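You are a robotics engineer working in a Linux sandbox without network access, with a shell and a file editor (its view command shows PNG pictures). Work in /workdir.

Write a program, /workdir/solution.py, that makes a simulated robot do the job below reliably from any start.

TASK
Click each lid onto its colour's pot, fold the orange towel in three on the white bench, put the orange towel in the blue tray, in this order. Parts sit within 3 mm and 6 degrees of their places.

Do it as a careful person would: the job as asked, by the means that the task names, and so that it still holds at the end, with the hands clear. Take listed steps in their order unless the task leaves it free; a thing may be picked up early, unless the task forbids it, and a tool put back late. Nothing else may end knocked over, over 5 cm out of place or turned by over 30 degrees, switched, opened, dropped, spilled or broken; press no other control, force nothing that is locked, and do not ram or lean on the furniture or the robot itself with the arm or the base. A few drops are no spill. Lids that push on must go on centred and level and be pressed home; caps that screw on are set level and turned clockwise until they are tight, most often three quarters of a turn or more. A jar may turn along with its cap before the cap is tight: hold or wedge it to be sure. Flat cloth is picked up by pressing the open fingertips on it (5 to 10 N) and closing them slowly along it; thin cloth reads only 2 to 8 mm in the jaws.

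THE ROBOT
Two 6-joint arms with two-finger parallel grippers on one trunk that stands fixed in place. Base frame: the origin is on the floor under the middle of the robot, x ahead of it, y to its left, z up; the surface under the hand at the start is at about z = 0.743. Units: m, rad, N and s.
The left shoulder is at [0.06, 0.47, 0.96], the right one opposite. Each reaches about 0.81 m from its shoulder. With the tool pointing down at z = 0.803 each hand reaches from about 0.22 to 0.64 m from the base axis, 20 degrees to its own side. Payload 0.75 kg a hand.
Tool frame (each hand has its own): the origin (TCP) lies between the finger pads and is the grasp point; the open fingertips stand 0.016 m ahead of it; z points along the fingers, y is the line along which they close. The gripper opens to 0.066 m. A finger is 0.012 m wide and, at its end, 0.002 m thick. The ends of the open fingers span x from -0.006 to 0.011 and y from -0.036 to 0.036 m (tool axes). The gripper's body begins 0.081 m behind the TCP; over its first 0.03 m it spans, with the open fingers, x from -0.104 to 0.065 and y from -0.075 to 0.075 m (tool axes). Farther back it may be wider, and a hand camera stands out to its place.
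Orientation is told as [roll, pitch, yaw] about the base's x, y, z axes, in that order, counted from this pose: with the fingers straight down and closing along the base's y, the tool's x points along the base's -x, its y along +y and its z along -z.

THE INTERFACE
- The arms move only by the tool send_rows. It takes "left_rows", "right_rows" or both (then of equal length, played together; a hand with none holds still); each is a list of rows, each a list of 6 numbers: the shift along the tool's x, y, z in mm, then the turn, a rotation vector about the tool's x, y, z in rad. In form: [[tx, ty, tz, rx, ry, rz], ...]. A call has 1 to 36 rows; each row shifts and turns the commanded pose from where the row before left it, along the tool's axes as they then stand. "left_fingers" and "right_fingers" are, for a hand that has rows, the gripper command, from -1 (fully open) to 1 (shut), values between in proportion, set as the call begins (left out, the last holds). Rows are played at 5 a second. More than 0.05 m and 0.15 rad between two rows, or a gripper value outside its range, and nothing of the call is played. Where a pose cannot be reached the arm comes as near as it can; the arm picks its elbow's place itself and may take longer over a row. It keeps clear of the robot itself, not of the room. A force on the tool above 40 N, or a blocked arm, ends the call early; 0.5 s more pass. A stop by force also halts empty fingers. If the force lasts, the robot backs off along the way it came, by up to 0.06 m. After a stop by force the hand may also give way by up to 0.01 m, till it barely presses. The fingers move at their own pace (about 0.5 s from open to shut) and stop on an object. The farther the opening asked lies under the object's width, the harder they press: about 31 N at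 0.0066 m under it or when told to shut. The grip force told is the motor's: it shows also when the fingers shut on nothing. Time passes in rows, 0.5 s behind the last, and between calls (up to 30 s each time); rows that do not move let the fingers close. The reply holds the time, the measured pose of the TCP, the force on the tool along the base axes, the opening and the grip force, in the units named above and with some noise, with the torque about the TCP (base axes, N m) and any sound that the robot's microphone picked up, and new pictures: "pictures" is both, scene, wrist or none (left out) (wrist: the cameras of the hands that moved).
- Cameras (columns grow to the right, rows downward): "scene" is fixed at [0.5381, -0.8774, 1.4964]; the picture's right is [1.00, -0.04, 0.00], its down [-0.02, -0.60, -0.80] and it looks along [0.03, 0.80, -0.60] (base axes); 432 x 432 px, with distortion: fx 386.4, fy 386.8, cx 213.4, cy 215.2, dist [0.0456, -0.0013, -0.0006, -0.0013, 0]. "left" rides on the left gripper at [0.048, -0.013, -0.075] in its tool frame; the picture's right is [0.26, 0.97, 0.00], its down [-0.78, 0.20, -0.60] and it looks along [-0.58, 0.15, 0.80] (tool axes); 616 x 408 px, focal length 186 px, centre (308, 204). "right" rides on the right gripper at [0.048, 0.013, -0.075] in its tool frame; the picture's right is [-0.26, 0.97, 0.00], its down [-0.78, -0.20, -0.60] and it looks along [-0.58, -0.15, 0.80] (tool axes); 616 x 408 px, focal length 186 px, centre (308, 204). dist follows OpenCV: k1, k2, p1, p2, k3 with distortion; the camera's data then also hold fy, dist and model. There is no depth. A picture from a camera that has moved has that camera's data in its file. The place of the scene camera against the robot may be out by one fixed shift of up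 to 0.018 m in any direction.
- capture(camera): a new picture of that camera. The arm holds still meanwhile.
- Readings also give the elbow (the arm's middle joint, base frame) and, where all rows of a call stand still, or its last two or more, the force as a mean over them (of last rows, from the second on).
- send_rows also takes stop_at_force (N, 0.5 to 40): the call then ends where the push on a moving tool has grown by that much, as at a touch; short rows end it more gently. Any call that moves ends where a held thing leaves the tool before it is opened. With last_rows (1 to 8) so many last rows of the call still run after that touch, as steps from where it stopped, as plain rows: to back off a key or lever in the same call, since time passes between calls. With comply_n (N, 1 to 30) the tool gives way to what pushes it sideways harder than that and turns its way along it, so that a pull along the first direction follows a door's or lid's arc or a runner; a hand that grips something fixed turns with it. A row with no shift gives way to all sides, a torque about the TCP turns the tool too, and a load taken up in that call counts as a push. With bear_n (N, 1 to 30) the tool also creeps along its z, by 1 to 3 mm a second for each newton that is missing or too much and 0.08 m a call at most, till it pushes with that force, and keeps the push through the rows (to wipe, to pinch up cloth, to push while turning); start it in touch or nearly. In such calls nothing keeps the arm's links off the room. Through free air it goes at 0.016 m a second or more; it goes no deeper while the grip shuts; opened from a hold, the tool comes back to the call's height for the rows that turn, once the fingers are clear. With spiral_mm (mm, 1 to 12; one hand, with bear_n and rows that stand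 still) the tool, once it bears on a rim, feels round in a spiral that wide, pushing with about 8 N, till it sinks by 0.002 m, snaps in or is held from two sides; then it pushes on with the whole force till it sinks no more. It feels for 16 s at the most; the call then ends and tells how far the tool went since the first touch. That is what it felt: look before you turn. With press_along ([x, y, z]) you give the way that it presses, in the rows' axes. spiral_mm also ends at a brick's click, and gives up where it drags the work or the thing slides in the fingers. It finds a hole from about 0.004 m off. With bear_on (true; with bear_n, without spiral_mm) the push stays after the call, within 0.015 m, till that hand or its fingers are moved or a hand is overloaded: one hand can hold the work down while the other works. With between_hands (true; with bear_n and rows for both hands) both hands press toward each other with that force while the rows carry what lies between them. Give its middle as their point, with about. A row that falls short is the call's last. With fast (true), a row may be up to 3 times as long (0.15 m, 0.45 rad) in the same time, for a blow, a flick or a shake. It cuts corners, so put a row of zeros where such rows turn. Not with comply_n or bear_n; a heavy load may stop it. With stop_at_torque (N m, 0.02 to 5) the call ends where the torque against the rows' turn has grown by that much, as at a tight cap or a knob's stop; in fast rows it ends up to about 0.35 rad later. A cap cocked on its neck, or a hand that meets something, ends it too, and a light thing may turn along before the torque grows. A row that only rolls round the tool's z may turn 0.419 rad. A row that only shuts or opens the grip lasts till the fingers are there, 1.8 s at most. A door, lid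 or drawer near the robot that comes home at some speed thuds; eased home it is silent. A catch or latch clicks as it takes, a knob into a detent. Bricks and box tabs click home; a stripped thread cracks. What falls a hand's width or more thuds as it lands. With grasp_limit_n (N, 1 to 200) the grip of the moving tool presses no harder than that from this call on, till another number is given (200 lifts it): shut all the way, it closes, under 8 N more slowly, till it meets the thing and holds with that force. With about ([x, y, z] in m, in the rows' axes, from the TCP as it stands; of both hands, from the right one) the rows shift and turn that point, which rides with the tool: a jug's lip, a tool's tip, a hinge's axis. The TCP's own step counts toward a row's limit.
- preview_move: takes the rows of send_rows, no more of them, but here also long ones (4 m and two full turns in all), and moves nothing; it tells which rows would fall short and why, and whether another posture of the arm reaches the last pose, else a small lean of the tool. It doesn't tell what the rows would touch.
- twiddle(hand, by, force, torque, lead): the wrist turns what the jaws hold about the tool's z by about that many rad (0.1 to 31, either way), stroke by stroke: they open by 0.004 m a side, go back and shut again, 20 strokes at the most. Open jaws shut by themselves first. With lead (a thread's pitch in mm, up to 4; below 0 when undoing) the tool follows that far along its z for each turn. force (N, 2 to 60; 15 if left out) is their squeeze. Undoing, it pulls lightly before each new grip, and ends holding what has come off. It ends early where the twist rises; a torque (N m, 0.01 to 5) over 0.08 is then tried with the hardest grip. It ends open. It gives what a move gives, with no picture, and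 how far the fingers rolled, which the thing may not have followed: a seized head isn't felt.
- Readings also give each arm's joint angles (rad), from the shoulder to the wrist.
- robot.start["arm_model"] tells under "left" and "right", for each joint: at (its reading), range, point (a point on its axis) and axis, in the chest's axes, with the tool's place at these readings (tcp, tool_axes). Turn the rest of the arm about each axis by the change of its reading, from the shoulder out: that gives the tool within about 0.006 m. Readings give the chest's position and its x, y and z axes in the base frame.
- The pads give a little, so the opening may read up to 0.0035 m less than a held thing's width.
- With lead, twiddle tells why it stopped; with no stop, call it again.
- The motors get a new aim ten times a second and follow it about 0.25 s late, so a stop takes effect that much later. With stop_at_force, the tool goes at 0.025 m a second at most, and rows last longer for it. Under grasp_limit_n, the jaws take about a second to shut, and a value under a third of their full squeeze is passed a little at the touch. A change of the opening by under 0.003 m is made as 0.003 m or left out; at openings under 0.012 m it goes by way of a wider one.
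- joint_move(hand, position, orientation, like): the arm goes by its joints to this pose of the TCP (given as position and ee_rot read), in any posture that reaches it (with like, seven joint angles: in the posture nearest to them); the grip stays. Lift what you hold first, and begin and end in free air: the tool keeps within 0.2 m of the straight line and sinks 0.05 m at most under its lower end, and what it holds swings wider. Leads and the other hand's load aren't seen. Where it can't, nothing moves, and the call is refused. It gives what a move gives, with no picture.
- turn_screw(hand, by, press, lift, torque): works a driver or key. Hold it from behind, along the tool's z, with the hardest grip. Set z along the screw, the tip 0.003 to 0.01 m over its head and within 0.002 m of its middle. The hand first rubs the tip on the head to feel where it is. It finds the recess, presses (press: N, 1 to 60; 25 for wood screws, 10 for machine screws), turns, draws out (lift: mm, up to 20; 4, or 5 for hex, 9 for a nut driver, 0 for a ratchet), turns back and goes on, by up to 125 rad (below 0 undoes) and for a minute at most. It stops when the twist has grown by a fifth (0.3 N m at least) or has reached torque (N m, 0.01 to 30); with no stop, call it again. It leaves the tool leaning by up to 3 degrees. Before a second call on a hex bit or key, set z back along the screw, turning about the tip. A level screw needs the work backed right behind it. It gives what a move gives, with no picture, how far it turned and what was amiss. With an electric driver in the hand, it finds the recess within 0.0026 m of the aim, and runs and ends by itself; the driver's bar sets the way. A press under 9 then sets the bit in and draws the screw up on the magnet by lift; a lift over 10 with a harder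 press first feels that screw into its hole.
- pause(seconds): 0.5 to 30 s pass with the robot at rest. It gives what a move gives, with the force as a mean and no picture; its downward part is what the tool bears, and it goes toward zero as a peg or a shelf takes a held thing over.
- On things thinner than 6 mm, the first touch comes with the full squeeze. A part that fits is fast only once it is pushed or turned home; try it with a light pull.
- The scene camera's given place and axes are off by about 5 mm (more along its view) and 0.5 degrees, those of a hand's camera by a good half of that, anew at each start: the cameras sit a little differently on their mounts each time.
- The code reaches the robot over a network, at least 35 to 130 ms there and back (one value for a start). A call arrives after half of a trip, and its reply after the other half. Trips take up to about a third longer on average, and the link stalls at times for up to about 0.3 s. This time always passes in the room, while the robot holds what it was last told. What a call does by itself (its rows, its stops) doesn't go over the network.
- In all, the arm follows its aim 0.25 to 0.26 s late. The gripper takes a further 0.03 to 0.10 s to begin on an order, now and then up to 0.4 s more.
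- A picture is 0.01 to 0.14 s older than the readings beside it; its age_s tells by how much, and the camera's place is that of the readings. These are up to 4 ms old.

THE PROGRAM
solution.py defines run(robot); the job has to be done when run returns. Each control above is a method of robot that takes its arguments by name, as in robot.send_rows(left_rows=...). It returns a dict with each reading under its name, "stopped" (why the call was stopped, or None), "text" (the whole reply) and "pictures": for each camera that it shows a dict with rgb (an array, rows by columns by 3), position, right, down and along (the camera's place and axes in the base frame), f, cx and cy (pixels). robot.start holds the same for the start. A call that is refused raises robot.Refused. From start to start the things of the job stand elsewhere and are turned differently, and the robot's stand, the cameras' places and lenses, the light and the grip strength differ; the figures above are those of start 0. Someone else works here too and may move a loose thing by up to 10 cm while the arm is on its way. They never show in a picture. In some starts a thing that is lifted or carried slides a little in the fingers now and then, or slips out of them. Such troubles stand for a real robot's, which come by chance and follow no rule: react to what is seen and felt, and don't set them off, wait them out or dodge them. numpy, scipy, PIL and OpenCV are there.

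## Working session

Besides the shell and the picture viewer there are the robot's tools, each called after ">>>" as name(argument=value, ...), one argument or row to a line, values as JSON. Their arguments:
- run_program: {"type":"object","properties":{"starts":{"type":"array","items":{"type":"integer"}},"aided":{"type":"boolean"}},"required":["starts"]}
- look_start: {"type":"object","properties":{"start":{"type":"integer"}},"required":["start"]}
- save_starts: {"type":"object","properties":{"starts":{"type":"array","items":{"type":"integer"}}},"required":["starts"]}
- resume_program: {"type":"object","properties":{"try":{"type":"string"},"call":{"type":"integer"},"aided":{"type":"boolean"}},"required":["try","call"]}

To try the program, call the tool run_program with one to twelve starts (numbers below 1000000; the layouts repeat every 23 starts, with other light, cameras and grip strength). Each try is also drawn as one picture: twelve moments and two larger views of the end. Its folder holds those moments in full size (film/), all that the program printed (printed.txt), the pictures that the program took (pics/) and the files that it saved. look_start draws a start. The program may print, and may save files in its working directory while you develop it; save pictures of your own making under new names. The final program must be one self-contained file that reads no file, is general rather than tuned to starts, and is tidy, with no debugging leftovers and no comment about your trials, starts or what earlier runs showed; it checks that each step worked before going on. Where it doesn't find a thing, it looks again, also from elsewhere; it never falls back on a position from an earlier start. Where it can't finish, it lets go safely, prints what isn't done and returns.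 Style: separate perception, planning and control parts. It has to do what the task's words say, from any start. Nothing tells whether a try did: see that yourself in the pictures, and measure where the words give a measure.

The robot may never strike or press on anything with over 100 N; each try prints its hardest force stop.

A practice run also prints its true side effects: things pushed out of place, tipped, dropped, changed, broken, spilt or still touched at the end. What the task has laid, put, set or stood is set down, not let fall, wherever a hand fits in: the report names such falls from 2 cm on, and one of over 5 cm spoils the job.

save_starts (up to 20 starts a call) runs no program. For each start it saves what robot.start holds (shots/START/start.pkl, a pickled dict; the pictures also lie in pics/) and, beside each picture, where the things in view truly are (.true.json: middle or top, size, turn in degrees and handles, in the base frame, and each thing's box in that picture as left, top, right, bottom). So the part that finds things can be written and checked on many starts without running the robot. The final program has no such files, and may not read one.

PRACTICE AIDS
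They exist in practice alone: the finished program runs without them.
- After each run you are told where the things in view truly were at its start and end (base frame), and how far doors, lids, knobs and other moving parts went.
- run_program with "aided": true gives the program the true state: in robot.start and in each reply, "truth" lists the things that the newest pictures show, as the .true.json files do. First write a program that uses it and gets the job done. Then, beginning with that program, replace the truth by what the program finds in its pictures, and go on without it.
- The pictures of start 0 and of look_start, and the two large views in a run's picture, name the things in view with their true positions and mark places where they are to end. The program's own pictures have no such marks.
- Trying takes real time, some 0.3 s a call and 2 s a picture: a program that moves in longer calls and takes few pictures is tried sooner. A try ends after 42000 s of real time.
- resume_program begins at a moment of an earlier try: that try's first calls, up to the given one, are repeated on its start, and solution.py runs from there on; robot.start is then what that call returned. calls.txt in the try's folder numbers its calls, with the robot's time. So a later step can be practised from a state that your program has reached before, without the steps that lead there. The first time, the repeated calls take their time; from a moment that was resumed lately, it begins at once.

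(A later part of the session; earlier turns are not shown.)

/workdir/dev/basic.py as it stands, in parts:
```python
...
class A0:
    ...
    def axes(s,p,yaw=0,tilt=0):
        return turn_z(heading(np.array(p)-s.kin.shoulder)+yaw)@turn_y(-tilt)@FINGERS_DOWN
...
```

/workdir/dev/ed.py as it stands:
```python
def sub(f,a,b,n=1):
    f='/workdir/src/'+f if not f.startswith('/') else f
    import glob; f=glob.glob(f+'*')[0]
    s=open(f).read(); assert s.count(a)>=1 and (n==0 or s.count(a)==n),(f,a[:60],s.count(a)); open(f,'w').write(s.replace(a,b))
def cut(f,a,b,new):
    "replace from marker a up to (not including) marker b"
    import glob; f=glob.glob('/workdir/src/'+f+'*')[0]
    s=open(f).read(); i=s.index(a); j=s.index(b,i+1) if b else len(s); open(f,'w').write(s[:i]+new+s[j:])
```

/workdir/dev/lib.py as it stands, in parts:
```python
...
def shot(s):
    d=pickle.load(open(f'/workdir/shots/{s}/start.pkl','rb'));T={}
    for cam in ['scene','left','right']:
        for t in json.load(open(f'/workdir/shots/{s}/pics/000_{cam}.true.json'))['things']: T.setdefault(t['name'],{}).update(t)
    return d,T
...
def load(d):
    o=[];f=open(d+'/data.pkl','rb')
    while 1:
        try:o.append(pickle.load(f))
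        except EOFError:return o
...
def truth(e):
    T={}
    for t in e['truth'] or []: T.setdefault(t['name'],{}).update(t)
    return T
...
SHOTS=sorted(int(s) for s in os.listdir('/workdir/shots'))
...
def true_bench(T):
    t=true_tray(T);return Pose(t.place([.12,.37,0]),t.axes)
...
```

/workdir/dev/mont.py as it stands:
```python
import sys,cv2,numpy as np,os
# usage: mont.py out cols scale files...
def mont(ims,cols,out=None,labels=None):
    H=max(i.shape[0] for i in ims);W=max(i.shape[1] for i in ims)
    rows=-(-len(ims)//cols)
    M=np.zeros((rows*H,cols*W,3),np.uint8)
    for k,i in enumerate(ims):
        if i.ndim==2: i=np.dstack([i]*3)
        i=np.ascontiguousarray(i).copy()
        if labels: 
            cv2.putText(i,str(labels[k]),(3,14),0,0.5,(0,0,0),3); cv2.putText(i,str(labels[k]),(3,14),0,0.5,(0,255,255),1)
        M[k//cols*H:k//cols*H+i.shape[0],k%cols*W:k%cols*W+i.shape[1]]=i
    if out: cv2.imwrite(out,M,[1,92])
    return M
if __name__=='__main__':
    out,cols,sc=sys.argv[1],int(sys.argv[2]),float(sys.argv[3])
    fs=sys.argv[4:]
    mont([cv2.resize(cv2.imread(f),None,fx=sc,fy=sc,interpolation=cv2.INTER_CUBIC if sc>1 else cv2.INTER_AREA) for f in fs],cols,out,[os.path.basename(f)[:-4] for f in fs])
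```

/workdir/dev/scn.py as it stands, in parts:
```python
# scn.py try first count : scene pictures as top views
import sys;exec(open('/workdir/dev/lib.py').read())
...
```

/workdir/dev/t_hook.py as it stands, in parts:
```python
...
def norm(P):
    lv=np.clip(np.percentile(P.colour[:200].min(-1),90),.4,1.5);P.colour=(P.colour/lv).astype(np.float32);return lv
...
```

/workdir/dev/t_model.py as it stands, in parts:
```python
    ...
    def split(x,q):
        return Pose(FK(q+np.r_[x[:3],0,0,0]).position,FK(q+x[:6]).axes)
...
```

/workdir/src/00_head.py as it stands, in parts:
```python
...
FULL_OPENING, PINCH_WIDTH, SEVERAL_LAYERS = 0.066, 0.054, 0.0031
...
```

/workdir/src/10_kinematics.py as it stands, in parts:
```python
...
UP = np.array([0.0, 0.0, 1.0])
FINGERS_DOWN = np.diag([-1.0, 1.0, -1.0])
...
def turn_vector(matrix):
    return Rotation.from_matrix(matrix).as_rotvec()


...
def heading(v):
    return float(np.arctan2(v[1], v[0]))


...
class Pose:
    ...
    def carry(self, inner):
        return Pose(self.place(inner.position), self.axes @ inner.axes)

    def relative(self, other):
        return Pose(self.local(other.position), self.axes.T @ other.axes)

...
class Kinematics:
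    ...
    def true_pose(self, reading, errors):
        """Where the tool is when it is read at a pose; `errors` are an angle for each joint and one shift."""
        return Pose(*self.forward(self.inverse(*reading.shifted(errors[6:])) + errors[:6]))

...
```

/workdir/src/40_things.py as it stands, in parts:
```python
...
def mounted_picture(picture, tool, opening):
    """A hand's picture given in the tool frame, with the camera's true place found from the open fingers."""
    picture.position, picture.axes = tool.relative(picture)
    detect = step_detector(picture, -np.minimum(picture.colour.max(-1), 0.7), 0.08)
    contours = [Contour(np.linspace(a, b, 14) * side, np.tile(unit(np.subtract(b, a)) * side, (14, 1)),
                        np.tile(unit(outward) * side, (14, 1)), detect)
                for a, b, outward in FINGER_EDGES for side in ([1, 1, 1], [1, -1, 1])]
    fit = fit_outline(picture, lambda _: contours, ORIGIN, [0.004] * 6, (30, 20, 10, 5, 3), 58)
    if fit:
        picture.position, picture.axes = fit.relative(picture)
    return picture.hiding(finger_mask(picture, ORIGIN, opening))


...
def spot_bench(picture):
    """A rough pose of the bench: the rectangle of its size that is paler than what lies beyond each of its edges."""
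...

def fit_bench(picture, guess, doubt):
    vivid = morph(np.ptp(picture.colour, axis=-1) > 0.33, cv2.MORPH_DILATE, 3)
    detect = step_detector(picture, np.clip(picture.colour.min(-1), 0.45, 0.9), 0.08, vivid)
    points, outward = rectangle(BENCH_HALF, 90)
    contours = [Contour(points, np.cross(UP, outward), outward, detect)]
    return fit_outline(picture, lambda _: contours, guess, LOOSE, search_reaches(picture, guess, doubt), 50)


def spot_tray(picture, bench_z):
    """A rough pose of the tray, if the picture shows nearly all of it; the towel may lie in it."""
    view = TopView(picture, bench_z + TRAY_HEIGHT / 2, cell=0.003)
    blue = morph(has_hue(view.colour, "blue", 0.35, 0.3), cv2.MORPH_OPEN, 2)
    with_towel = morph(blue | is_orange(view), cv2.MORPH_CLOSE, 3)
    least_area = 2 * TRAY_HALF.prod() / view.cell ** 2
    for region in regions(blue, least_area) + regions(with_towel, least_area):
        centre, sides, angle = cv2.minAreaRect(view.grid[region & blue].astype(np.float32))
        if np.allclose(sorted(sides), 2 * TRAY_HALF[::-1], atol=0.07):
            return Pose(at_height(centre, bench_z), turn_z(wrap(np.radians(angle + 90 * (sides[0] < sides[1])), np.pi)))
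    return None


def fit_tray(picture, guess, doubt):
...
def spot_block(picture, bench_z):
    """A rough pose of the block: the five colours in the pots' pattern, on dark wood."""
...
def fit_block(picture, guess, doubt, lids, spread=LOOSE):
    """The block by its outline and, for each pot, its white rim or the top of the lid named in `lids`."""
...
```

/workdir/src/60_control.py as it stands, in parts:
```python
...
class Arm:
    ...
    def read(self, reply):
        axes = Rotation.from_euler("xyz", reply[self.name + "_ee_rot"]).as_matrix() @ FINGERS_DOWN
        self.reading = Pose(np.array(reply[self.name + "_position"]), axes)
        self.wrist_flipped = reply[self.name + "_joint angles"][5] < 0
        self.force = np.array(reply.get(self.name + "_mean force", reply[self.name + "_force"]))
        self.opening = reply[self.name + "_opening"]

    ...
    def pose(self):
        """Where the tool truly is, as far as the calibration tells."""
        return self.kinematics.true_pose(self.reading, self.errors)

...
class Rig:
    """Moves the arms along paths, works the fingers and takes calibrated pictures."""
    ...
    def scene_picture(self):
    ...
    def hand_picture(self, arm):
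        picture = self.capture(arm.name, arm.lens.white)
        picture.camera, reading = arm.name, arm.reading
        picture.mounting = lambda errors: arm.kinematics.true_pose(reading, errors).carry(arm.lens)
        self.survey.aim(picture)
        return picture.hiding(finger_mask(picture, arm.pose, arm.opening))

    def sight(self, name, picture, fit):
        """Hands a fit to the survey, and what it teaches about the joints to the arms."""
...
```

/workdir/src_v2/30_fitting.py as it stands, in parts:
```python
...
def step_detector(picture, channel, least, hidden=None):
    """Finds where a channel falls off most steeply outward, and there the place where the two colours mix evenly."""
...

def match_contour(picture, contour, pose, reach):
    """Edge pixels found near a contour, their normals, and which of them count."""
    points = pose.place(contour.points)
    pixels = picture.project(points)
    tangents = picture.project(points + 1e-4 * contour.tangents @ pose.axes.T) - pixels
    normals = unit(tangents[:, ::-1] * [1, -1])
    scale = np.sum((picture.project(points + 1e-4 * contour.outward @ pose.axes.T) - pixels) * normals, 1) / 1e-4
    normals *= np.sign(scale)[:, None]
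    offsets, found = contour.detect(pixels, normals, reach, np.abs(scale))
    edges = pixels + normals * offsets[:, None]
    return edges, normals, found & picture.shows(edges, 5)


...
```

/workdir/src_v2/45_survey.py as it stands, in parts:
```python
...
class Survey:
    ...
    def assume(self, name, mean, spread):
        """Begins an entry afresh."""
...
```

```bash
cd /workdir/dev; cat > t_recal.py <<'EOF'
"offline replay of the calibration: t_recal.py runs [count]; errors of each camera against a truth-pinned survey"
from lib import *
import lib,sys,time
from multiprocessing import Pool
cv2.setNumThreads(1)
old_fit=None
if os.path.exists('old_fit.py'): exec(open('old_fit.py').read())
class Fake:
    def __init__(s,start): s.start=start
    def capture(s,camera): return dict(text='',pictures={camera:s.data})
def frames(d,count):
    o=[]
    if os.path.exists(d+'/data.pkl'):
        f=open(d+'/data.pkl','rb');L=[]
        while len(L)<count:
            try:e=pickle.load(f)
            except EOFError:break
            if e['kind']=='pic' and e.get('opening',1)>.063: L.append((e['n'],e['cam']))
        names=['%03d_%s'%x for x in L]
    else: names=[os.path.basename(p)[:-5] for p in sorted(glob.glob(d+'/pics/0??_*.json')) if '/000_' not in p][:7]
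    for n in names:
        fs=glob.glob(d+'/pics/'+n+'.json')
        if not fs: continue
        j=json.load(open(fs[0]));j['rgb']=cv2.imread(fs[0][:-4]+'png')[...,::-1];o.append((n.split('_')[1],j,n))
    return o
def told(j): return Pose(np.array(j['position'],float),Rotation.from_matrix(np.column_stack([j['right'],j['down'],j['along']])).as_matrix())
def replay(st,F,fitter,doubts,pin=None,marks=(),verbose=False):
    r=Fake(st);rig=Rig(r);S=rig.survey;mount={a.name:told(st['pictures'][a.name]).relative(a.reading) for a in rig.arms};out=[];seen=set()
    if pin: S.assume('height',[pin.position[2]],[1e-4]);S.assume('bench',[*pin.position[:2],heading(pin.axes[:,0])],[.001,.001,.004])
    for i,(cam,j,n) in enumerate(F):
        r.data=j
        if cam=='scene':P=rig.scene_picture()
        else:
            a=getattr(rig,cam);a.reading=told(j).carry(mount[cam]);a.opening=FULL_OPENING;P=rig.hand_picture(a)
        g=S.pose('bench') if 'bench' in S else spot_bench(P)
        f=fitter(P,g,doubts[cam in seen]);seen.add(cam)
        if verbose and f: print(n,((f.position-g.position)*1000).round(),np.degrees(turn_vector(f.axes@g.axes.T)).round(1),f.support,(np.sqrt(np.diag(f.covariance))[:3]*1000).round())
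        rig.sight('bench',P,f)
        if cam!='left' and i and(i<6 or cam=='scene'):
            g=spot_tray(P,S.bench_z);rig.sight('tray',P,g and fit_tray(P,g,.03))
        if cam=='left' and 5<=i<8:
            g=spot_block(P,S.bench_z);rig.sight('block',P,g and fit_block(P,g,.012,{}))
        if i+1 in marks or i+1==len(F): out.append((S['left'].copy(),S['right'].copy(),S.bench_z))
    return rig,out
def one(d):
    s=int(d.split('start')[1])
    if s not in SHOTS: return None
    st,T=shot(s);b=true_bench(T);F=frames(d,COUNT)
    if len(F)<7: return None
    rig,gold=replay(st,F,fit_bench,DOUBTS,b);gold=gold[-1];line='%4d '%s;res=[]
    for fitter,doubts in((old_fit,(.07,.025)),(fit_bench,DOUBTS)):
        for o in replay(st,F,fitter,doubts,marks=(7,),verbose=VERB)[1]:
            E=[]
            for k,a in enumerate(rig.arms):
                rd=Pose(np.array([.42,.03,.76]),FINGERS_DOWN);E.append(a.kinematics.true_pose(rd,o[k]).position-a.kinematics.true_pose(rd,gold[k]).position-UP*(o[2]-gold[2]))
            v=np.r_[np.linalg.norm((E[0]-E[1])[:2]),E[0][2],E[1][2],np.linalg.norm((E[0]+E[1])[:2]/2)]*1000;res.append(v);line+='| %4.0f z%3.0f %3.0f c%3.0f '%tuple(v)
        line+='|'
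    return line,res
DOUBTS=(.07,float(os.environ.get('D2',.025)))
COUNT=int(sys.argv[2]) if len(sys.argv)>2 else 40
ds=sorted(sum([glob.glob('/workdir/runs/%s*'%(r if 'start' in r else r+'_start')) for r in sys.argv[1].split(',')],[]));VERB=len(ds)==1
if __name__=='__main__':
    t0=time.time();R=[]
    with Pool(2) as p:
        for o in p.imap(one,ds):
            if o: print(o[0],flush=True);R.append(o[1])
    R=[r for r in R if len(r)==len(R[0])];print(np.sqrt(np.mean(np.square(R),0)).round(1));print(np.abs(R).max(0).round(1),time.time()-t0)
EOF
python - <<'EOF'
import re
s=open('/workdir/src/40_things.py').read()
a=s.index('def fit_bench');b=s.index('def spot_tray')
open('/workdir/dev/old_fit.py','w').write(s[a:b].replace('def fit_bench','def old_fit'))
EOF
export OMP_NUM_THREADS=1 OPENBLAS_NUM_THREADS=1; python t_recal.py 035,047,055 40
```

```text
 314 |    4 z -1   1 c  2 ||    4 z -1   1 c  2 |
 315 |    3 z  2   0 c  0 |    3 z  2   0 c  0 ||    3 z  2   0 c  0 |    3 z  2   0 c  0 |
 316 |    0 z  2   1 c  0 |    1 z  0   0 c  0 ||    0 z  2   1 c  0 |    1 z  0   0 c  0 |
 317 |    2 z  3   1 c  0 |    1 z  1   1 c  0 ||    2 z  3   1 c  0 |    1 z  1   1 c  0 |
 318 |    2 z  2   1 c  1 |    1 z  0   0 c  0 ||    2 z  2   1 c  1 |    1 z  0   0 c  0 |
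 319 |    3 z  1   0 c  2 |    3 z  0   0 c  2 ||    3 z  1   0 c  2 |    3 z  0   0 c  2 |
 321 |    2 z -0   0 c  2 |    2 z -0   0 c  2 ||    2 z -0   0 c  2 |    2 z -0   0 c  2 |
 322 |    7 z -0   0 c  3 |    2 z -0   0 c  1 ||    7 z -0   0 c  3 |    2 z -0   0 c  1 |
 323 |    2 z  2   1 c  0 |    2 z  2   1 c  0 ||    2 z  2   1 c  0 |    2 z  2   1 c  0 |
 324 |    2 z -0  -1 c  2 ||    2 z -0  -1 c  2 |
 342 |    3 z  0   1 c  1 |    3 z  0   1 c  1 ||    3 z  0   1 c  1 |    3 z  0   1 c  1 |
[[2.8 0.9 0.8 2.3]
 [2.8 0.9 0.8 2.3]]
[[3.6 1.2 0.9 2.4]
 [3.6 1.2 0.9 2.4]] 35.01208019256592
```

```bash
cd /workdir/dev; python - <<'EOF'
s=open('t_recal.py').read()
a=s.index("    if os.path.exists(d+'/data.pkl')");b=s.index("    for n in names:")
s=s[:a]+'''    names=sorted([os.path.basename(p)[:-5] for p in glob.glob(d+'/pics/*.json') if '/000_' not in p and 'true' not in p],key=lambda n:int(n.split('_')[0]))
    if os.path.exists(d+'/data.pkl'):
        f=open(d+'/data.pkl','rb');L=[]
        while len(L)<count:
            try:e=pickle.load(f)
            except EOFError:break
            if e['kind']=='pic': L.append((e['cam'],e.get('opening',1)>.063))
        assert all(n.endswith(c) for n,(c,_) in zip(names,L)),d
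        names=[n for n,(c,k) in zip(names,L) if k]
    else: names=names[:7]
'''+s[b:]
s=s.replace("if i+1 in marks or i+1==len(F): out.append((S['left'].copy(),S['right'].copy(),S.bench_z))","out+=[(S['left'].copy(),S['right'].copy(),S.bench_z)]*((i+1 in marks)+(i+1==len(F)))")
open('t_recal.py','w').write(s)
EOF
python - <<'EOF'
import sys;sys.path.insert(0,'/workdir/dev')
from ed import *
sub('40','''    detect = step_detector(picture, np.clip(picture.colour.min(-1), 0.45, 0.9), 0.08, vivid)
    points''','''    detect = in_runs(step_detector(picture, np.clip(picture.colour.min(-1), 0.45, 0.9), 0.08, vivid), 5)
    points''')
sub('30','''def match_contour(''','''def in_runs(detector, length):
    """The same detector without the stray finds that don't belong to a smooth run of so many points."""
    def detect(*search):
        offsets, found = detector(*search)
        smooth = np.r_[False, np.abs(np.diff(offsets, 2)) < 3, False] & ndimage.binary_erosion(found)
        return offsets, ndimage.binary_dilation(ndimage.binary_opening(smooth, np.ones(length - 2)))
    return detect


def match_contour(''')
EOF
ls ../runs/035_start302 | head; export OMP_NUM_THREADS=1 OPENBLAS_NUM_THREADS=1; python t_recal.py 035,047,055 70; python t_recal.py 055 70 | tail -62
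```

```text
calls.txt
film.png
log.txt
printed.txt
solution.py
 311 |    2 z  1  -1 c  1 |    2 z  0  -0 c  1 ||    4 z  1  -0 c  3 |    2 z  0  -0 c  1 |
 314 |    7 z -0  -2 c  0 |    2 z -0   0 c  2 ||    7 z -0  -2 c  0 |    2 z -0   0 c  2 |
 315 |    2 z  1  -0 c  1 |    1 z  0  -0 c  1 ||    2 z  1  -0 c  1 |    0 z  0  -0 c  1 |
 316 |    1 z  3   1 c  1 |    1 z -0   0 c  1 ||    1 z  3   1 c  1 |    1 z -0   0 c  1 |
 317 |    1 z  3  -0 c  1 |    1 z -0   0 c  1 ||    1 z  3  -0 c  1 |    1 z  0   0 c  1 |
 318 |    2 z  2   1 c  1 |    1 z -0  -0 c  2 ||    2 z  2   1 c  1 |    1 z -0  -0 c  2 |
 319 |    4 z  0  -0 c  2 |    3 z  0   1 c  1 ||    5 z -0  -0 c  2 |    2 z  0  -0 c  1 |
 320 |    3 z -1   1 c  1 |    0 z -0   0 c  1 ||    3 z -1   1 c  1 |    0 z  0   0 c  1 |
 321 |    2 z  0   0 c  2 |    0 z  0   0 c  2 ||    1 z  0   0 c  2 |    1 z  0   0 c  2 |
 322 |    5 z  0   1 c  4 |    1 z -0   0 c  0 ||    5 z  0   1 c  4 |    1 z -0   0 c  0 |
 323 |    2 z  2   1 c  2 |    0 z -0   0 c  1 ||    2 z  2   1 c  2 |    0 z -0   0 c  2 |
 324 |    7 z -1  -3 c  1 |    1 z -0   0 c  3 ||    7 z -1  -3 c  1 |    1 z -0  -0 c  3 |
 342 |    4 z -2   0 c  1 |    3 z  0   0 c  2 ||    4 z -2   0 c  1 |    3 z  0   0 c  2 |
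[[3.8 1.6 1.2 1.7]
 [1.5 0.1 0.3 1.7]
 [4.  1.7 1.2 1.9]
 [1.3 0.1 0.2 1.7]]
[[7.2 3.2 3.3 4.4]
 [3.3 0.2 0.8 2.9]
 [7.3 3.2 3.3 4.4]
 [2.7 0.1 0.4 3. ]] 97.18534469604492
291_scene [ 0.  0. -0.] [-0.   0.1 -0. ] [298] [1. 1. 1.]
293_left [-0.  1. -1.] [-0.2 -0.4 -0. ] [102] [3. 4. 1.]
295_left [-1.  1. -1.] [-0.1 -0.2  0.1] [144] [2. 4. 0.]
307_scene [-0. -0. -0.] [-0.  0. -0.] [293] [1. 1. 1.]
309_left [-0.  2. -1.] [-0.1 -0.2  0. ] [129] [2. 4. 1.]
311_left [-1.  2. -1.] [-0.1 -0.2  0. ] [139] [2. 4. 0.]
315_scene [ 0.  0. -0.] [-0.   0.1 -0. ] [300] [1. 1. 1.]
317_left [-1.  1. -1.] [-0.1 -0.3 -0. ] [129] [2. 4. 1.]
319_left [-1.  1. -1.] [-0.1 -0.2 -0. ] [138] [2. 5. 0.]
323_scene [ 0. -0.  0.] [-0.   0.1 -0. ] [299] [1. 1. 1.]
325_left [-1.  2. -1.] [-0.1 -0.3 -0. ] [127] [2. 4. 1.]
327_left [-1.  1. -1.] [-0.  -0.2  0. ] [135] [2. 5. 0.]
001_scene [ 6.  9. -5.] [ 0.1  0.  -0.5] [307] [1. 0. 1.]
003_left [-33.   3. -36.] [ 4.4  4.2 -0.9] [58] [35. 18. 19.]
004_right [8. 6. 7.] [ 3.  -1.  -0.7] [114] [35.  6. 23.]
005_right [0. 1. 0.] [ 0.1 -0.1 -0. ] [113] [36.  6. 22.]
008_right [-3.  3.  0.] [ 0.3 -0.7 -0.1] [132] [5. 2. 3.]
009_left [-1.  1. -1.] [ 0.4 -0.1  0.2] [60] [36. 18. 19.]
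015_scene [ 1.  0. -0.] [ 0.   0.1 -0.1] [276] [1. 1. 1.]
017_left [-2.  2. -1.] [0.  0.2 0.1] [81] [4. 7. 4.]
020_left [-1.  0. -2.] [ 0.1 -0.   0. ] [73] [ 2. 10.  7.]
025_left [-1. -5. -1.] [0.1 0.  0.2] [59] [ 6. 13. 13.]
056_left [0. 1. 1.] [-0.  -0.1  0.1] [52] [38. 28. 11.]
058_left [-2.  2.  1.] [-0.  -0.3 -0.1] [80] [1. 7. 2.]
059_left [-1.  1.  0.] [-0.  -0.2 -0. ] [83] [1. 8. 3.]
060_scene [-0.  0. -0.] [ 0.   0.1 -0.1] [286] [1. 1. 1.]
062_left [-0.  1.  0.] [ 0.  -0.1  0.1] [51] [38. 28. 11.]
147_left [-1. -3. -3.] [0.3 0.2 0. ] [66] [15. 17.  5.]
185_left [0. 0. 0.] [ 0.1 -0.1  0.1] [50] [38. 25. 15.]
188_left [1. 1. 2.] [-0.1 -0.2  0.1] [56] [38. 24. 15.]
193_left [0. 0. 1.] [ 0.  -0.2  0.1] [56] [38. 27. 11.]
213_scene [-0. -0. -0.] [-0.   0.1 -0.1] [295] [1. 1. 1.]
215_right [1. 1. 0.] [ 0.2 -0.2 -0.1] [94] [32. 31. 15.]
226_scene [ 0. -0. -0.] [-0.   0.1 -0. ] [288] [1. 1. 1.]
228_right [-2.  0.  0.] [ 0.1 -0.1 -0. ] [134] [1. 2. 2.]
239_scene [ 0. -0.  0.] [-0.   0.1 -0. ] [290] [1. 1. 1.]
241_right [ 0. -0.  0.] [ 0.1 -0.  -0.1] [105] [32. 29. 16.]
252_scene [ 0. -0. -0.] [-0.   0.1 -0. ] [294] [1. 1. 1.]
254_right [ 0. -0.  0.] [ 0.2 -0.  -0.1] [105] [32. 29. 16.]
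269_scene [ 0.  0. -0.] [-0.  0. -0.] [287] [1. 1. 1.]
271_left [-0. -0. -1.] [-0.  -0.2  0.1] [75] [30. 33. 15.]
273_left [-1.  1. -1.] [-0.1 -0.3 -0. ] [90] [11. 10.  3.]
291_scene [ 0.  0. -0.] [-0.   0.1 -0. ] [291] [1. 1. 1.]
293_left [ 0.  2. -1.] [-0.2 -0.4 -0.1] [99] [ 3. 23.  5.]
295_left [-1.  1. -1.] [-0.1 -0.2  0. ] [144] [2. 4. 0.]
307_scene [-0. -0. -0.] [-0.  0. -0.] [290] [1. 1. 1.]
309_left [-0.  1. -1.] [-0.1 -0.2 -0. ] [129] [2. 4. 1.]
311_left [-1.  1. -1.] [-0.1 -0.2 -0. ] [139] [2. 4. 0.]
315_scene [ 0.  0. -0.] [-0.   0.1 -0. ] [298] [1. 1. 1.]
317_left [-1.  1. -1.] [-0.1 -0.3 -0.1] [129] [2. 4. 1.]
319_left [-1.  1. -1.] [-0.  -0.2 -0. ] [138] [2. 5. 0.]
323_scene [ 0. -0.  0.] [-0.   0.1 -0. ] [296] [1. 1. 1.]
325_left [-1.  2. -1.] [-0.1 -0.3 -0.1] [127] [2. 4. 1.]
327_left [-0.  1. -1.] [-0.  -0.2 -0. ] [135] [2. 5. 0.]
[[4.  1.6 0.4 1.1]
 [2.7 0.1 0.5 2. ]
 [4.  1.6 0.4 1.1]
 [2.7 0.1 0.  2. ]]
[[4.  1.6 0.4 1.1]
 [2.7 0.1 0.5 2. ]
 [4.  1.6 0.4 1.1]
 [2.7 0.1 0.  2. ]] 16.065450429916382
```

```bash
cd /workdir/dev; sed -i "s/        rig.sight('bench',P,f)/        rig.sight('bench',P,f)\n        if verbose: print('     ',n,S['bench'],round(S.bench_z,4),np.degrees(S[cam][:6]).round(1) if cam!='scene' else S[cam],S[cam][6:])/" t_recal.py; export OMP_NUM_THREADS=1 OPENBLAS_NUM_THREADS=1; python t_recal.py 055 9; python - <<'EOF'
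from lib import *
st,T=shot(342);print(T['blue tray'],true_bench(T).position)
D=load('../runs/055_start342');print(truth(D[0])['blue tray'])
EOF
```

```text
 342 |    4 z -0   0 c  2 |    3 z  0   0 c  2 ||    4 z -0   0 c  2 |    3 z  0   0 c  2 |
001_scene [ 6.  9. -5.] [ 0.1  0.  -0.5] [310] [1. 0. 1.]
      001_scene [ 0.597  0.059 -0.025] 0.7407 [-0.     0.     0.003 -0.    -0.     0.   ] []
003_left [-33.   3. -36.] [ 4.4  4.2 -0.9] [64] [35. 18. 19.]
      003_left [ 0.59   0.057 -0.023] 0.7372 [-0.8 -0.  -0.   3.6 -2.8  0.3] [-0.008  0.002  0.   ]
004_right [8. 6. 7.] [ 3.  -1.  -0.7] [114] [35.  6. 23.]
      004_right [ 0.59   0.058 -0.023] 0.7365 [ 0.5 -0.  -0.  -2.5 -0.9  0.3] [-0.003  0.002  0.   ]
005_right [0. 1. 0.] [ 0.1 -0.1 -0. ] [113] [36.  6. 22.]
      005_right [ 0.585  0.057 -0.022] 0.7406 [ 0.6 -0.   0.  -3.  -1.2  0.4] [-0.003  0.002 -0.001]
008_right [-3.  3. -0.] [ 0.2 -0.7 -0.1] [132] [5. 2. 3.]
      008_right [ 0.58   0.056 -0.023] 0.7401 [ 0.8 -0.2 -0.  -3.1 -0.6  0.6] [-0.001  0.001 -0.002]
009_left [-1.  0. -1.] [ 0.4 -0.1  0.2] [65] [36. 17. 19.]
      009_left [ 0.578  0.056 -0.023] 0.7394 [-0.9 -0.  -0.1  3.7 -2.4  0.3] [-0.007  0.002  0.001]
      013_left [ 0.575  0.057 -0.02 ] 0.7393 [-0.9 -0.  -0.   3.6 -2.2  0.8] [-0.005  0.001  0.001]
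      014_left [ 0.573  0.057 -0.018] 0.7394 [-0.9  0.1 -0.   3.8 -2.1  0.9] [-0.004  0.002  0.001]
015_scene [ 1.  0. -0.] [ 0.   0.1 -0.1] [280] [1. 1. 1.]
      015_scene [ 0.573  0.057 -0.018] 0.7393 [-0.014 -0.002  0.003 -0.001  0.003  0.008] []
001_scene [ 6.  9. -5.] [ 0.1  0.  -0.5] [307] [1. 0. 1.]
      001_scene [ 0.597  0.059 -0.025] 0.7407 [-0.     0.     0.003 -0.    -0.     0.   ] []
003_left [-33.   3. -36.] [ 4.4  4.2 -0.9] [58] [35. 18. 19.]
      003_left [ 0.59   0.057 -0.023] 0.7372 [-0.8 -0.  -0.   3.5 -2.8  0.3] [-0.008  0.002  0.   ]
004_right [8. 6. 7.] [ 3.  -1.  -0.7] [114] [35.  6. 23.]
      004_right [ 0.59   0.058 -0.023] 0.7366 [ 0.5 -0.  -0.  -2.5 -0.9  0.3] [-0.003  0.002  0.   ]
005_right [0. 1. 0.] [ 0.1 -0.1 -0. ] [113] [36.  6. 22.]
      005_right [ 0.585  0.057 -0.022] 0.7406 [ 0.6 -0.   0.  -3.  -1.2  0.4] [-0.003  0.002 -0.001]
008_right [-3.  3.  0.] [ 0.3 -0.7 -0.1] [132] [5. 2. 3.]
      008_right [ 0.58   0.056 -0.023] 0.7401 [ 0.8 -0.2 -0.  -3.1 -0.6  0.6] [-0.001  0.001 -0.002]
009_left [-1.  1. -1.] [ 0.4 -0.1  0.2] [60] [36. 18. 19.]
      009_left [ 0.579  0.056 -0.023] 0.7394 [-0.9 -0.  -0.1  3.7 -2.4  0.4] [-0.007  0.002  0.001]
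      013_left [ 0.575  0.057 -0.02 ] 0.7393 [-0.9 -0.  -0.   3.6 -2.2  0.8] [-0.005  0.001  0.001]
      014_left [ 0.573  0.057 -0.018] 0.7394 [-0.9  0.1 -0.   3.8 -2.1  0.9] [-0.004  0.002  0.001]
015_scene [ 1.  0. -0.] [ 0.   0.1 -0.1] [276] [1. 1. 1.]
      015_scene [ 0.573  0.057 -0.018] 0.7393 [-0.014 -0.002  0.003 -0.001  0.003  0.008] []
[[4.  0.  0.2 2. ]
 [3.5 0.  0.1 1.9]
 [4.  0.  0.2 1.9]
 [3.5 0.  0.1 1.9]]
[[4.  0.  0.2 2. ]
 [3.5 0.  0.1 1.9]
 [4.  0.  0.2 1.9]
 [3.5 0.  0.1 1.9]] 7.546755075454712
{'name': 'blue tray', 'top': [0.444, -0.307, 0.744], 'size': [0.21, 0.37, 0.035], 'yaw': -91.0, 'centre': [0.444, -0.307, 0.757], 'tilt': 0, 'foot_top_z': [0.74, 0.775], 'box': [47, 59, 276, 257]} [0.57  0.061 0.74 ]
{'name': 'blue tray', 'top': [0.444, -0.307, 0.744], 'size': [0.21, 0.37, 0.035], 'yaw': -91.0, 'centre': [0.444, -0.307, 0.757], 'tilt': 0, 'foot_top_z': [0.74, 0.775]}
```

```bash
cd /workdir/dev; cat > t_342e.py <<'EOF'
import sys;sys.argv=['x','055','9']
from t_recal import *
d='/workdir/runs/055_start342';st,T=shot(342);b=true_bench(T)
rig,gold=replay(st,frames(d,70),fit_bench,DOUBTS,b);gold=gold[-1]
rig=Rig(Fake(st));mount={a.name:told(st['pictures'][a.name]).relative(a.reading) for a in rig.arms}
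names=sorted([p for p in glob.glob(d+'/pics/*.json') if '/000_' not in p and 'true' not in p])
for p,e in zip(names,[e for e in load(d) if e['kind']=='pic']):
    if e['cam']=='scene': continue
    a=getattr(rig,e['cam']);rd=told(json.load(open(p))).carry(mount[a.name]);g=a.kinematics.true_pose(rd,gold[a.name=='right'])
    print(e['n'],os.path.basename(p),'op',e['opening'],'tcp',g.position,'est-gold',((e['pose'][0]-g.position)*1000).round(),np.degrees(turn_vector(e['pose'][1]@g.axes.T)).round(1))
EOF
python t_342e.py | head -52
```

```text
3 003_left.json op 0.0659 tcp [0.348 0.466 0.98 ] est-gold [-4.  3. -3.] [ 3.7  2.  -3. ]
4 004_right.json op 0.0659 tcp [ 0.343 -0.473  0.978] est-gold [-1.  3. -1.] [ 2.8  0.7 -1.4]
5 005_right.json op 0.0659 tcp [ 0.343 -0.473  0.978] est-gold [ 0. -0. -1.] [ 0.5 -0.8 -0.8]
7 008_right.json op 0.0659 tcp [ 0.365 -0.334  1.168] est-gold [ 2. -0. -3.] [ 0.5 -1.5 -0.9]
8 009_left.json op 0.0659 tcp [0.348 0.466 0.98 ] est-gold [-7. -3.  1.] [ 0.  -1.7 -2.4]
11 013_left.json op 0.0659 tcp [0.626 0.391 0.964] est-gold [-8. -5.  3.] [-0.  -1.4 -2.4]
12 014_left.json op 0.0659 tcp [0.626 0.391 0.964] est-gold [-7. -4.  0.] [-0.2 -1.4 -2.6]
15 017_left.json op 0.0659 tcp [0.341 0.195 0.818] est-gold [-10.  -7.   1.] [-1.1 -0.7 -2.4]
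17 020_left.json op 0.0659 tcp [0.29  0.191 0.818] est-gold [-10.  -7.   1.] [-1.2 -0.6 -2.4]
22 025_left.json op 0.0659 tcp [0.292 0.19  0.775] est-gold [-11.  -6.   1.] [-1.1 -0.7 -2.2]
26 030_left.json op 0.0478 tcp [0.621 0.333 0.867] est-gold [-8. -4.  1.] [-0.1 -1.4 -2.3]
37 044_left.json op 0.0202 tcp [0.618 0.331 0.868] est-gold [-8. -4. -2.] [-0.4 -1.2 -2.3]
47 056_left.json op 0.0659 tcp [0.356 0.41  0.82 ] est-gold [-9. -3. -0.] [-1.  -0.9 -1.9]
49 058_left.json op 0.0659 tcp [0.304 0.404 0.819] est-gold [-9. -4. -0.] [-0.8 -0.8 -2. ]
50 059_left.json op 0.0659 tcp [0.304 0.404 0.819] est-gold [-9. -4. -1.] [-0.6 -0.8 -2.1]
53 062_left.json op 0.0659 tcp [0.355 0.408 0.821] est-gold [-9. -4. -1.] [-0.6 -0.9 -2.2]
55 065_left.json op 0.0659 tcp [0.297 0.409 0.821] est-gold [-9. -1. -1.] [ 0.2 -1.5 -1.6]
60 071_left.json op 0.0659 tcp [0.304 0.407 0.776] est-gold [-10.  -3.  -2.] [-0.4 -0.9 -2. ]
64 076_left.json op 0.0475 tcp [0.643 0.443 0.869] est-gold [-9. -7. -3.] [-0.1 -1.  -2.2]
75 089_left.json op 0.0203 tcp [0.634 0.446 0.869] est-gold [-9. -7. -3.] [ 0.1 -1.1 -2.1]
84 100_left.json op 0.0656 tcp [0.543 0.171 0.82 ] est-gold [-14.  -8.  -3.] [-0.3 -0.9 -2. ]
86 103_left.json op 0.0656 tcp [0.495 0.169 0.821] est-gold [-14.  -7.  -2.] [-0.3 -1.  -1.9]
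91 108_left.json op 0.0656 tcp [0.499 0.166 0.776] est-gold [-11.  -5.  -3.] [-0.2 -1.1 -2.1]
95 113_left.json op 0.0475 tcp [0.707 0.323 0.877] est-gold [-9. -5. -3.] [ 0.5 -1.2 -2. ]
104 124_left.json op 0.0477 tcp [0.709 0.323 0.871] est-gold [-10.  -8.  -3.] [ 0.3 -1.2 -1.9]
115 137_left.json op 0.02 tcp [0.707 0.325 0.875] est-gold [-10.  -8.  -3.] [ 0.4 -1.2 -1.7]
124 147_left.json op 0.0656 tcp [0.4   0.308 0.819] est-gold [-10.  -1.  -2.] [ 0.8 -1.5 -1. ]
126 150_left.json op 0.0656 tcp [0.352 0.31  0.818] est-gold [-10.  -0.  -2.] [ 1.  -1.4 -1. ]
131 155_left.json op 0.0656 tcp [0.354 0.3   0.776] est-gold [-11.   2.  -3.] [ 1.6 -1.3 -1. ]
135 160_left.json op 0.048 tcp [0.722 0.435 0.876] est-gold [-9. -8. -4.] [ 0.6 -1.1 -1.7]
146 172_left.json op 0.0206 tcp [0.721 0.435 0.876] est-gold [-9. -9. -4.] [ 0.5 -1.  -1.7]
154 181_left.json op 0.0206 tcp [0.721 0.435 0.859] est-gold [-8. -9. -6.] [ 0.2 -0.9 -1.8]
156 183_left.json op 0.0658 tcp [0.616 0.389 0.976] est-gold [-7. -9. -5.] [-0.4 -1.  -2.1]
158 185_left.json op 0.0658 tcp [0.498 0.506 0.819] est-gold [-7. -6. -2.] [ 0.1 -1.  -1.9]
160 188_left.json op 0.0658 tcp [0.455 0.506 0.821] est-gold [-6. -7. -1.] [ 0.1 -0.9 -1.9]
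165 193_left.json op 0.0658 tcp [0.457 0.503 0.778] est-gold [-7. -7. -2.] [ 0.2 -0.9 -1.9]
169 197_left.json op 0.0474 tcp [0.69  0.378 0.874] est-gold [ -8. -14.  -5.] [-0.  -0.9 -1.9]
179 208_left.json op 0.0659 tcp [0.667 0.383 0.842] est-gold [ -9. -14.  -6.] [-0.2 -0.9 -1.9]
181 211_left.json op 0.0659 tcp [0.629 0.404 0.978] est-gold [ -5. -13.  -5.] [-0.1 -1.  -2.1]
185 215_right.json op 0.0659 tcp [ 0.368 -0.028  1.018] est-gold [14.  1. -2.] [ 0.4 -0.5 -1.2]
197 228_right.json op 0.0656 tcp [ 0.366 -0.056  1.05 ] est-gold [15.  0. -1.] [ 0.2 -0.4 -1.4]
209 241_right.json op 0.0659 tcp [ 0.344 -0.039  1.06 ] est-gold [24. -0. -2.] [ 0.1 -0.1 -1.5]
221 254_right.json op 0.0659 tcp [ 0.348 -0.047  1.058] est-gold [24. -1. -2.] [-0.  -0.1 -1.4]
236 271_left.json op 0.0659 tcp [0.466 0.122 0.994] est-gold [-22. -12.  -5.] [-0.7 -0.4 -2.4]
238 273_left.json op 0.0659 tcp [0.415 0.112 1.03 ] est-gold [-22. -11.  -4.] [-0.7 -0.3 -2.6]
256 293_left.json op 0.0659 tcp [0.419 0.104 1.069] est-gold [-22. -12.  -4.] [-0.6 -0.2 -2.6]
258 295_left.json op 0.0659 tcp [0.364 0.091 1.111] est-gold [-22. -12.  -4.] [-0.6 -0.2 -2.7]
271 309_left.json op 0.0659 tcp [0.393 0.095 1.101] est-gold [-22. -12.  -4.] [-0.5 -0.2 -2.7]
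273 311_left.json op 0.0659 tcp [0.35  0.088 1.098] est-gold [-23. -11.  -3.] [-0.5 -0.1 -2.8]
279 317_left.json op 0.0659 tcp [0.395 0.097 1.106] est-gold [-22. -12.  -4.] [-0.5 -0.3 -2.8]
281 319_left.json op 0.0659 tcp [0.351 0.087 1.101] est-gold [-23. -11.  -4.] [-0.6 -0.2 -2.8]
287 325_left.json op 0.0659 tcp [0.4   0.101 1.104] est-gold [-22. -12.  -4.] [-0.5 -0.2 -2.7]
```

```bash
cd /workdir/dev; cat > t_342f.py <<'EOF'
import sys;sys.argv=['x','055','9']
from t_recal import *
d='/workdir/runs/055_start342';st,T=shot(342)
for c in('left','right'): 
    im=cv2.imread(d+'/pics/000_%s.png'%c)[...,::-1];print(np.abs(im.astype(int)-st['pictures'][c]['rgb']).mean(),st['pictures'][c]['position'],json.load(open(d+'/pics/000_%s.json'%c))['position'])
F=frames(d,70);E=[e for e in load(d) if e['kind']=='pic' and e.get('opening',1)>.063]
_h=Rig.hand_picture;K=[e for e in E if e['cam']!='scene']
def h(s,a):
    P=_h(s,a);e=K.pop(0);Q=pic(e);print('   real-replay',e['n'],((Q.position-P.position)*1000).round(1),np.degrees(turn_vector(Q.axes@P.axes.T)).round(2),np.abs(Q.rgb-P.rgb).mean(),Q.white,P.white);return P
Rig.hand_picture=h
replay(st,F[:12],old_fit,(.07,.025),verbose=True)
EOF
python t_342f.py
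```

```text
0.0 [0.281 0.245 1.153] [0.2809, 0.2452, 1.1525]
0.0 [ 0.301 -0.036  1.055] [0.3013, -0.036, 1.0551]
001_scene [ 6.  9. -5.] [ 0.1  0.  -0.5] [310] [1. 0. 1.]
      001_scene [ 0.597  0.059 -0.025] 0.7407 [-0.     0.     0.003 -0.    -0.     0.   ] []
   real-replay 3 [ 0.2 -0.2 -0.2] [0.14 0.04 0.01] 0.0 [188.083 187.347 161.833] [188.083 187.347 161.833]
003_left [-33.   3. -36.] [ 4.4  4.2 -0.9] [64] [35. 18. 19.]
      003_left [ 0.59   0.057 -0.023] 0.7372 [-0.8 -0.  -0.   3.6 -2.8  0.3] [-0.008  0.002  0.   ]
   real-replay 4 [-0.1  0.7 -0.4] [-0.06  0.13  0.1 ] 0.0 [187.261 188.789 166.   ] [187.261 188.789 166.   ]
004_right [8. 6. 7.] [ 3.  -1.  -0.7] [114] [35.  6. 23.]
      004_right [ 0.59   0.058 -0.023] 0.7365 [ 0.5 -0.  -0.  -2.5 -0.9  0.3] [-0.003  0.002  0.   ]
   real-replay 5 [-0.4  1.6  0.9] [ 0.51 -0.1  -0.48] 0.0 [192.    193.566 170.201] [192.    193.566 170.201]
005_right [0. 1. 0.] [ 0.1 -0.1 -0. ] [113] [36.  6. 22.]
      005_right [ 0.585  0.057 -0.022] 0.7406 [ 0.6 -0.   0.  -3.  -1.2  0.4] [-0.003  0.002 -0.001]
   real-replay 7 [-0.7  0.9 -2.4] [ 0.24 -0.87 -0.56] 0.0 [189.517 191.063 168.   ] [189.517 191.063 168.   ]
008_right [-3.  3. -0.] [ 0.2 -0.7 -0.1] [132] [5. 2. 3.]
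      008_right [ 0.58   0.056 -0.023] 0.7401 [ 0.8 -0.2 -0.  -3.1 -0.6  0.6] [-0.001  0.001 -0.002]
   real-replay 8 [-6.5  1.5  1.6] [-0.22 -1.   -1.68] 0.0 [183.    182.284 157.459] [183.    182.284 157.459]
009_left [-1.  0. -1.] [ 0.4 -0.1  0.2] [65] [36. 17. 19.]
      009_left [ 0.578  0.056 -0.023] 0.7394 [-0.9 -0.  -0.1  3.7 -2.4  0.3] [-0.007  0.002  0.001]
   real-replay 11 [-8.6  1.6  3.1] [-0.25 -1.08 -2.21] 0.0 [177.695 177.    152.894] [177.695 177.    152.894]
      013_left [ 0.575  0.057 -0.02 ] 0.7393 [-0.9 -0.  -0.   3.6 -2.2  0.8] [-0.005  0.001  0.001]
   real-replay 12 [-8.6  2.2  0.9] [-0.16 -1.28 -2.5 ] 0.0 [173.    172.323 148.855] [173.    172.323 148.855]
      014_left [ 0.573  0.057 -0.018] 0.7394 [-0.9  0.1 -0.   3.8 -2.1  0.9] [-0.004  0.002  0.001]
015_scene [ 1.  0. -0.] [ 0.   0.1 -0.1] [280] [1. 1. 1.]
      015_scene [ 0.573  0.057 -0.018] 0.7393 [-0.014 -0.002  0.003 -0.001  0.003  0.008] []
   real-replay 15 [-8.6 -1.3  0.6] [-1.01 -0.81 -2.43] 0.0 [177.    176.307 152.296] [177.    176.307 152.296]
017_left [-2.  2. -1.] [0.  0.2 0.1] [81] [4. 7. 4.]
      017_left [ 0.571  0.057 -0.017] 0.7393 [-1.   0.   0.   3.8 -2.1  0.9] [-0.003  0.001  0.001]
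   real-replay 17 [-9.6 -0.8  0.7] [-1.12 -0.54 -2.39] 0.0 [179.703 179.    154.622] [179.703 179.    154.622]
020_left [-1. -0. -2.] [ 0.1 -0.   0.1] [72] [ 2. 10.  7.]
      020_left [ 0.571  0.057 -0.017] 0.7393 [-1.1  0.   0.1  3.7 -2.2  0.9] [-0.003  0.001  0.001]
   real-replay 22 [-10.1  -0.9   0.6] [-1.03 -0.6  -2.22] 0.0 [189.    188.261 162.621] [189.    188.261 162.621]
025_left [-0. -5. -0.] [0.1 0.1 0.2] [59] [ 6. 14. 13.]
      025_left [ 0.571  0.057 -0.017] 0.7393 [-1.1  0.   0.1  3.7 -2.2  0.9] [-0.003  0.001  0.001]
```

```bash
cd /workdir/dev; cat > t_342g.py <<'EOF'
import sys;sys.argv=['x','055','9']
from t_recal import *
d='/workdir/runs/055_start342';st,T=shot(342)
F=frames(d,70);E=[e for e in load(d) if e['kind']=='pic']
Q=pic(E[1])
for name,base in(('old',old_fit),('new',fit_bench)):
    def fitter(P,g,doubt):
        if P.camera=='left' and doubt>.05:
            f=base(Q,g,doubt);print(name,f.position,f.support,np.sqrt(np.diag(f.covariance)))
            f.position,f.axes=Pose(P.position,P.axes).carry(Pose(Q.position,Q.axes).relative(f));return f
        return base(P,g,doubt)
    rig,o=replay(st,F,fitter,(.07,.025));print(rig.survey['bench'],rig.survey.bench_z,[(np.degrees(x[:6]).round(1),x[6:]) for x in o[-1][:2]])
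EOF
python t_342g.py
```

```text
old [0.595 0.07  0.689] [69] [0.013 0.016 0.011 0.021 0.048 0.036]
[ 0.598  0.053 -0.043] 0.7370316396988288 [(array([-0.4,  0.2,  0. ,  3.6, -3. , -0.8]), array([-0.015, -0.   ,  0.005])), (array([-0.5, -0.1,  0.2, -3.1, -0.7,  0.4]), array([ 0.011,  0.01 , -0.001]))]
new [0.563 0.062 0.704] [58] [0.035 0.018 0.019 0.021 0.048 0.037]
[ 0.57   0.057 -0.017] 0.7393630842355922 [(array([-0.9, -0.1, -0.4,  3.8, -1.4,  1. ]), array([-0.003,  0.002, -0.001])), (array([ 1. , -0.2, -0.1, -3. , -0.3,  0.4]), array([-0.001, -0.   , -0.001]))]
```

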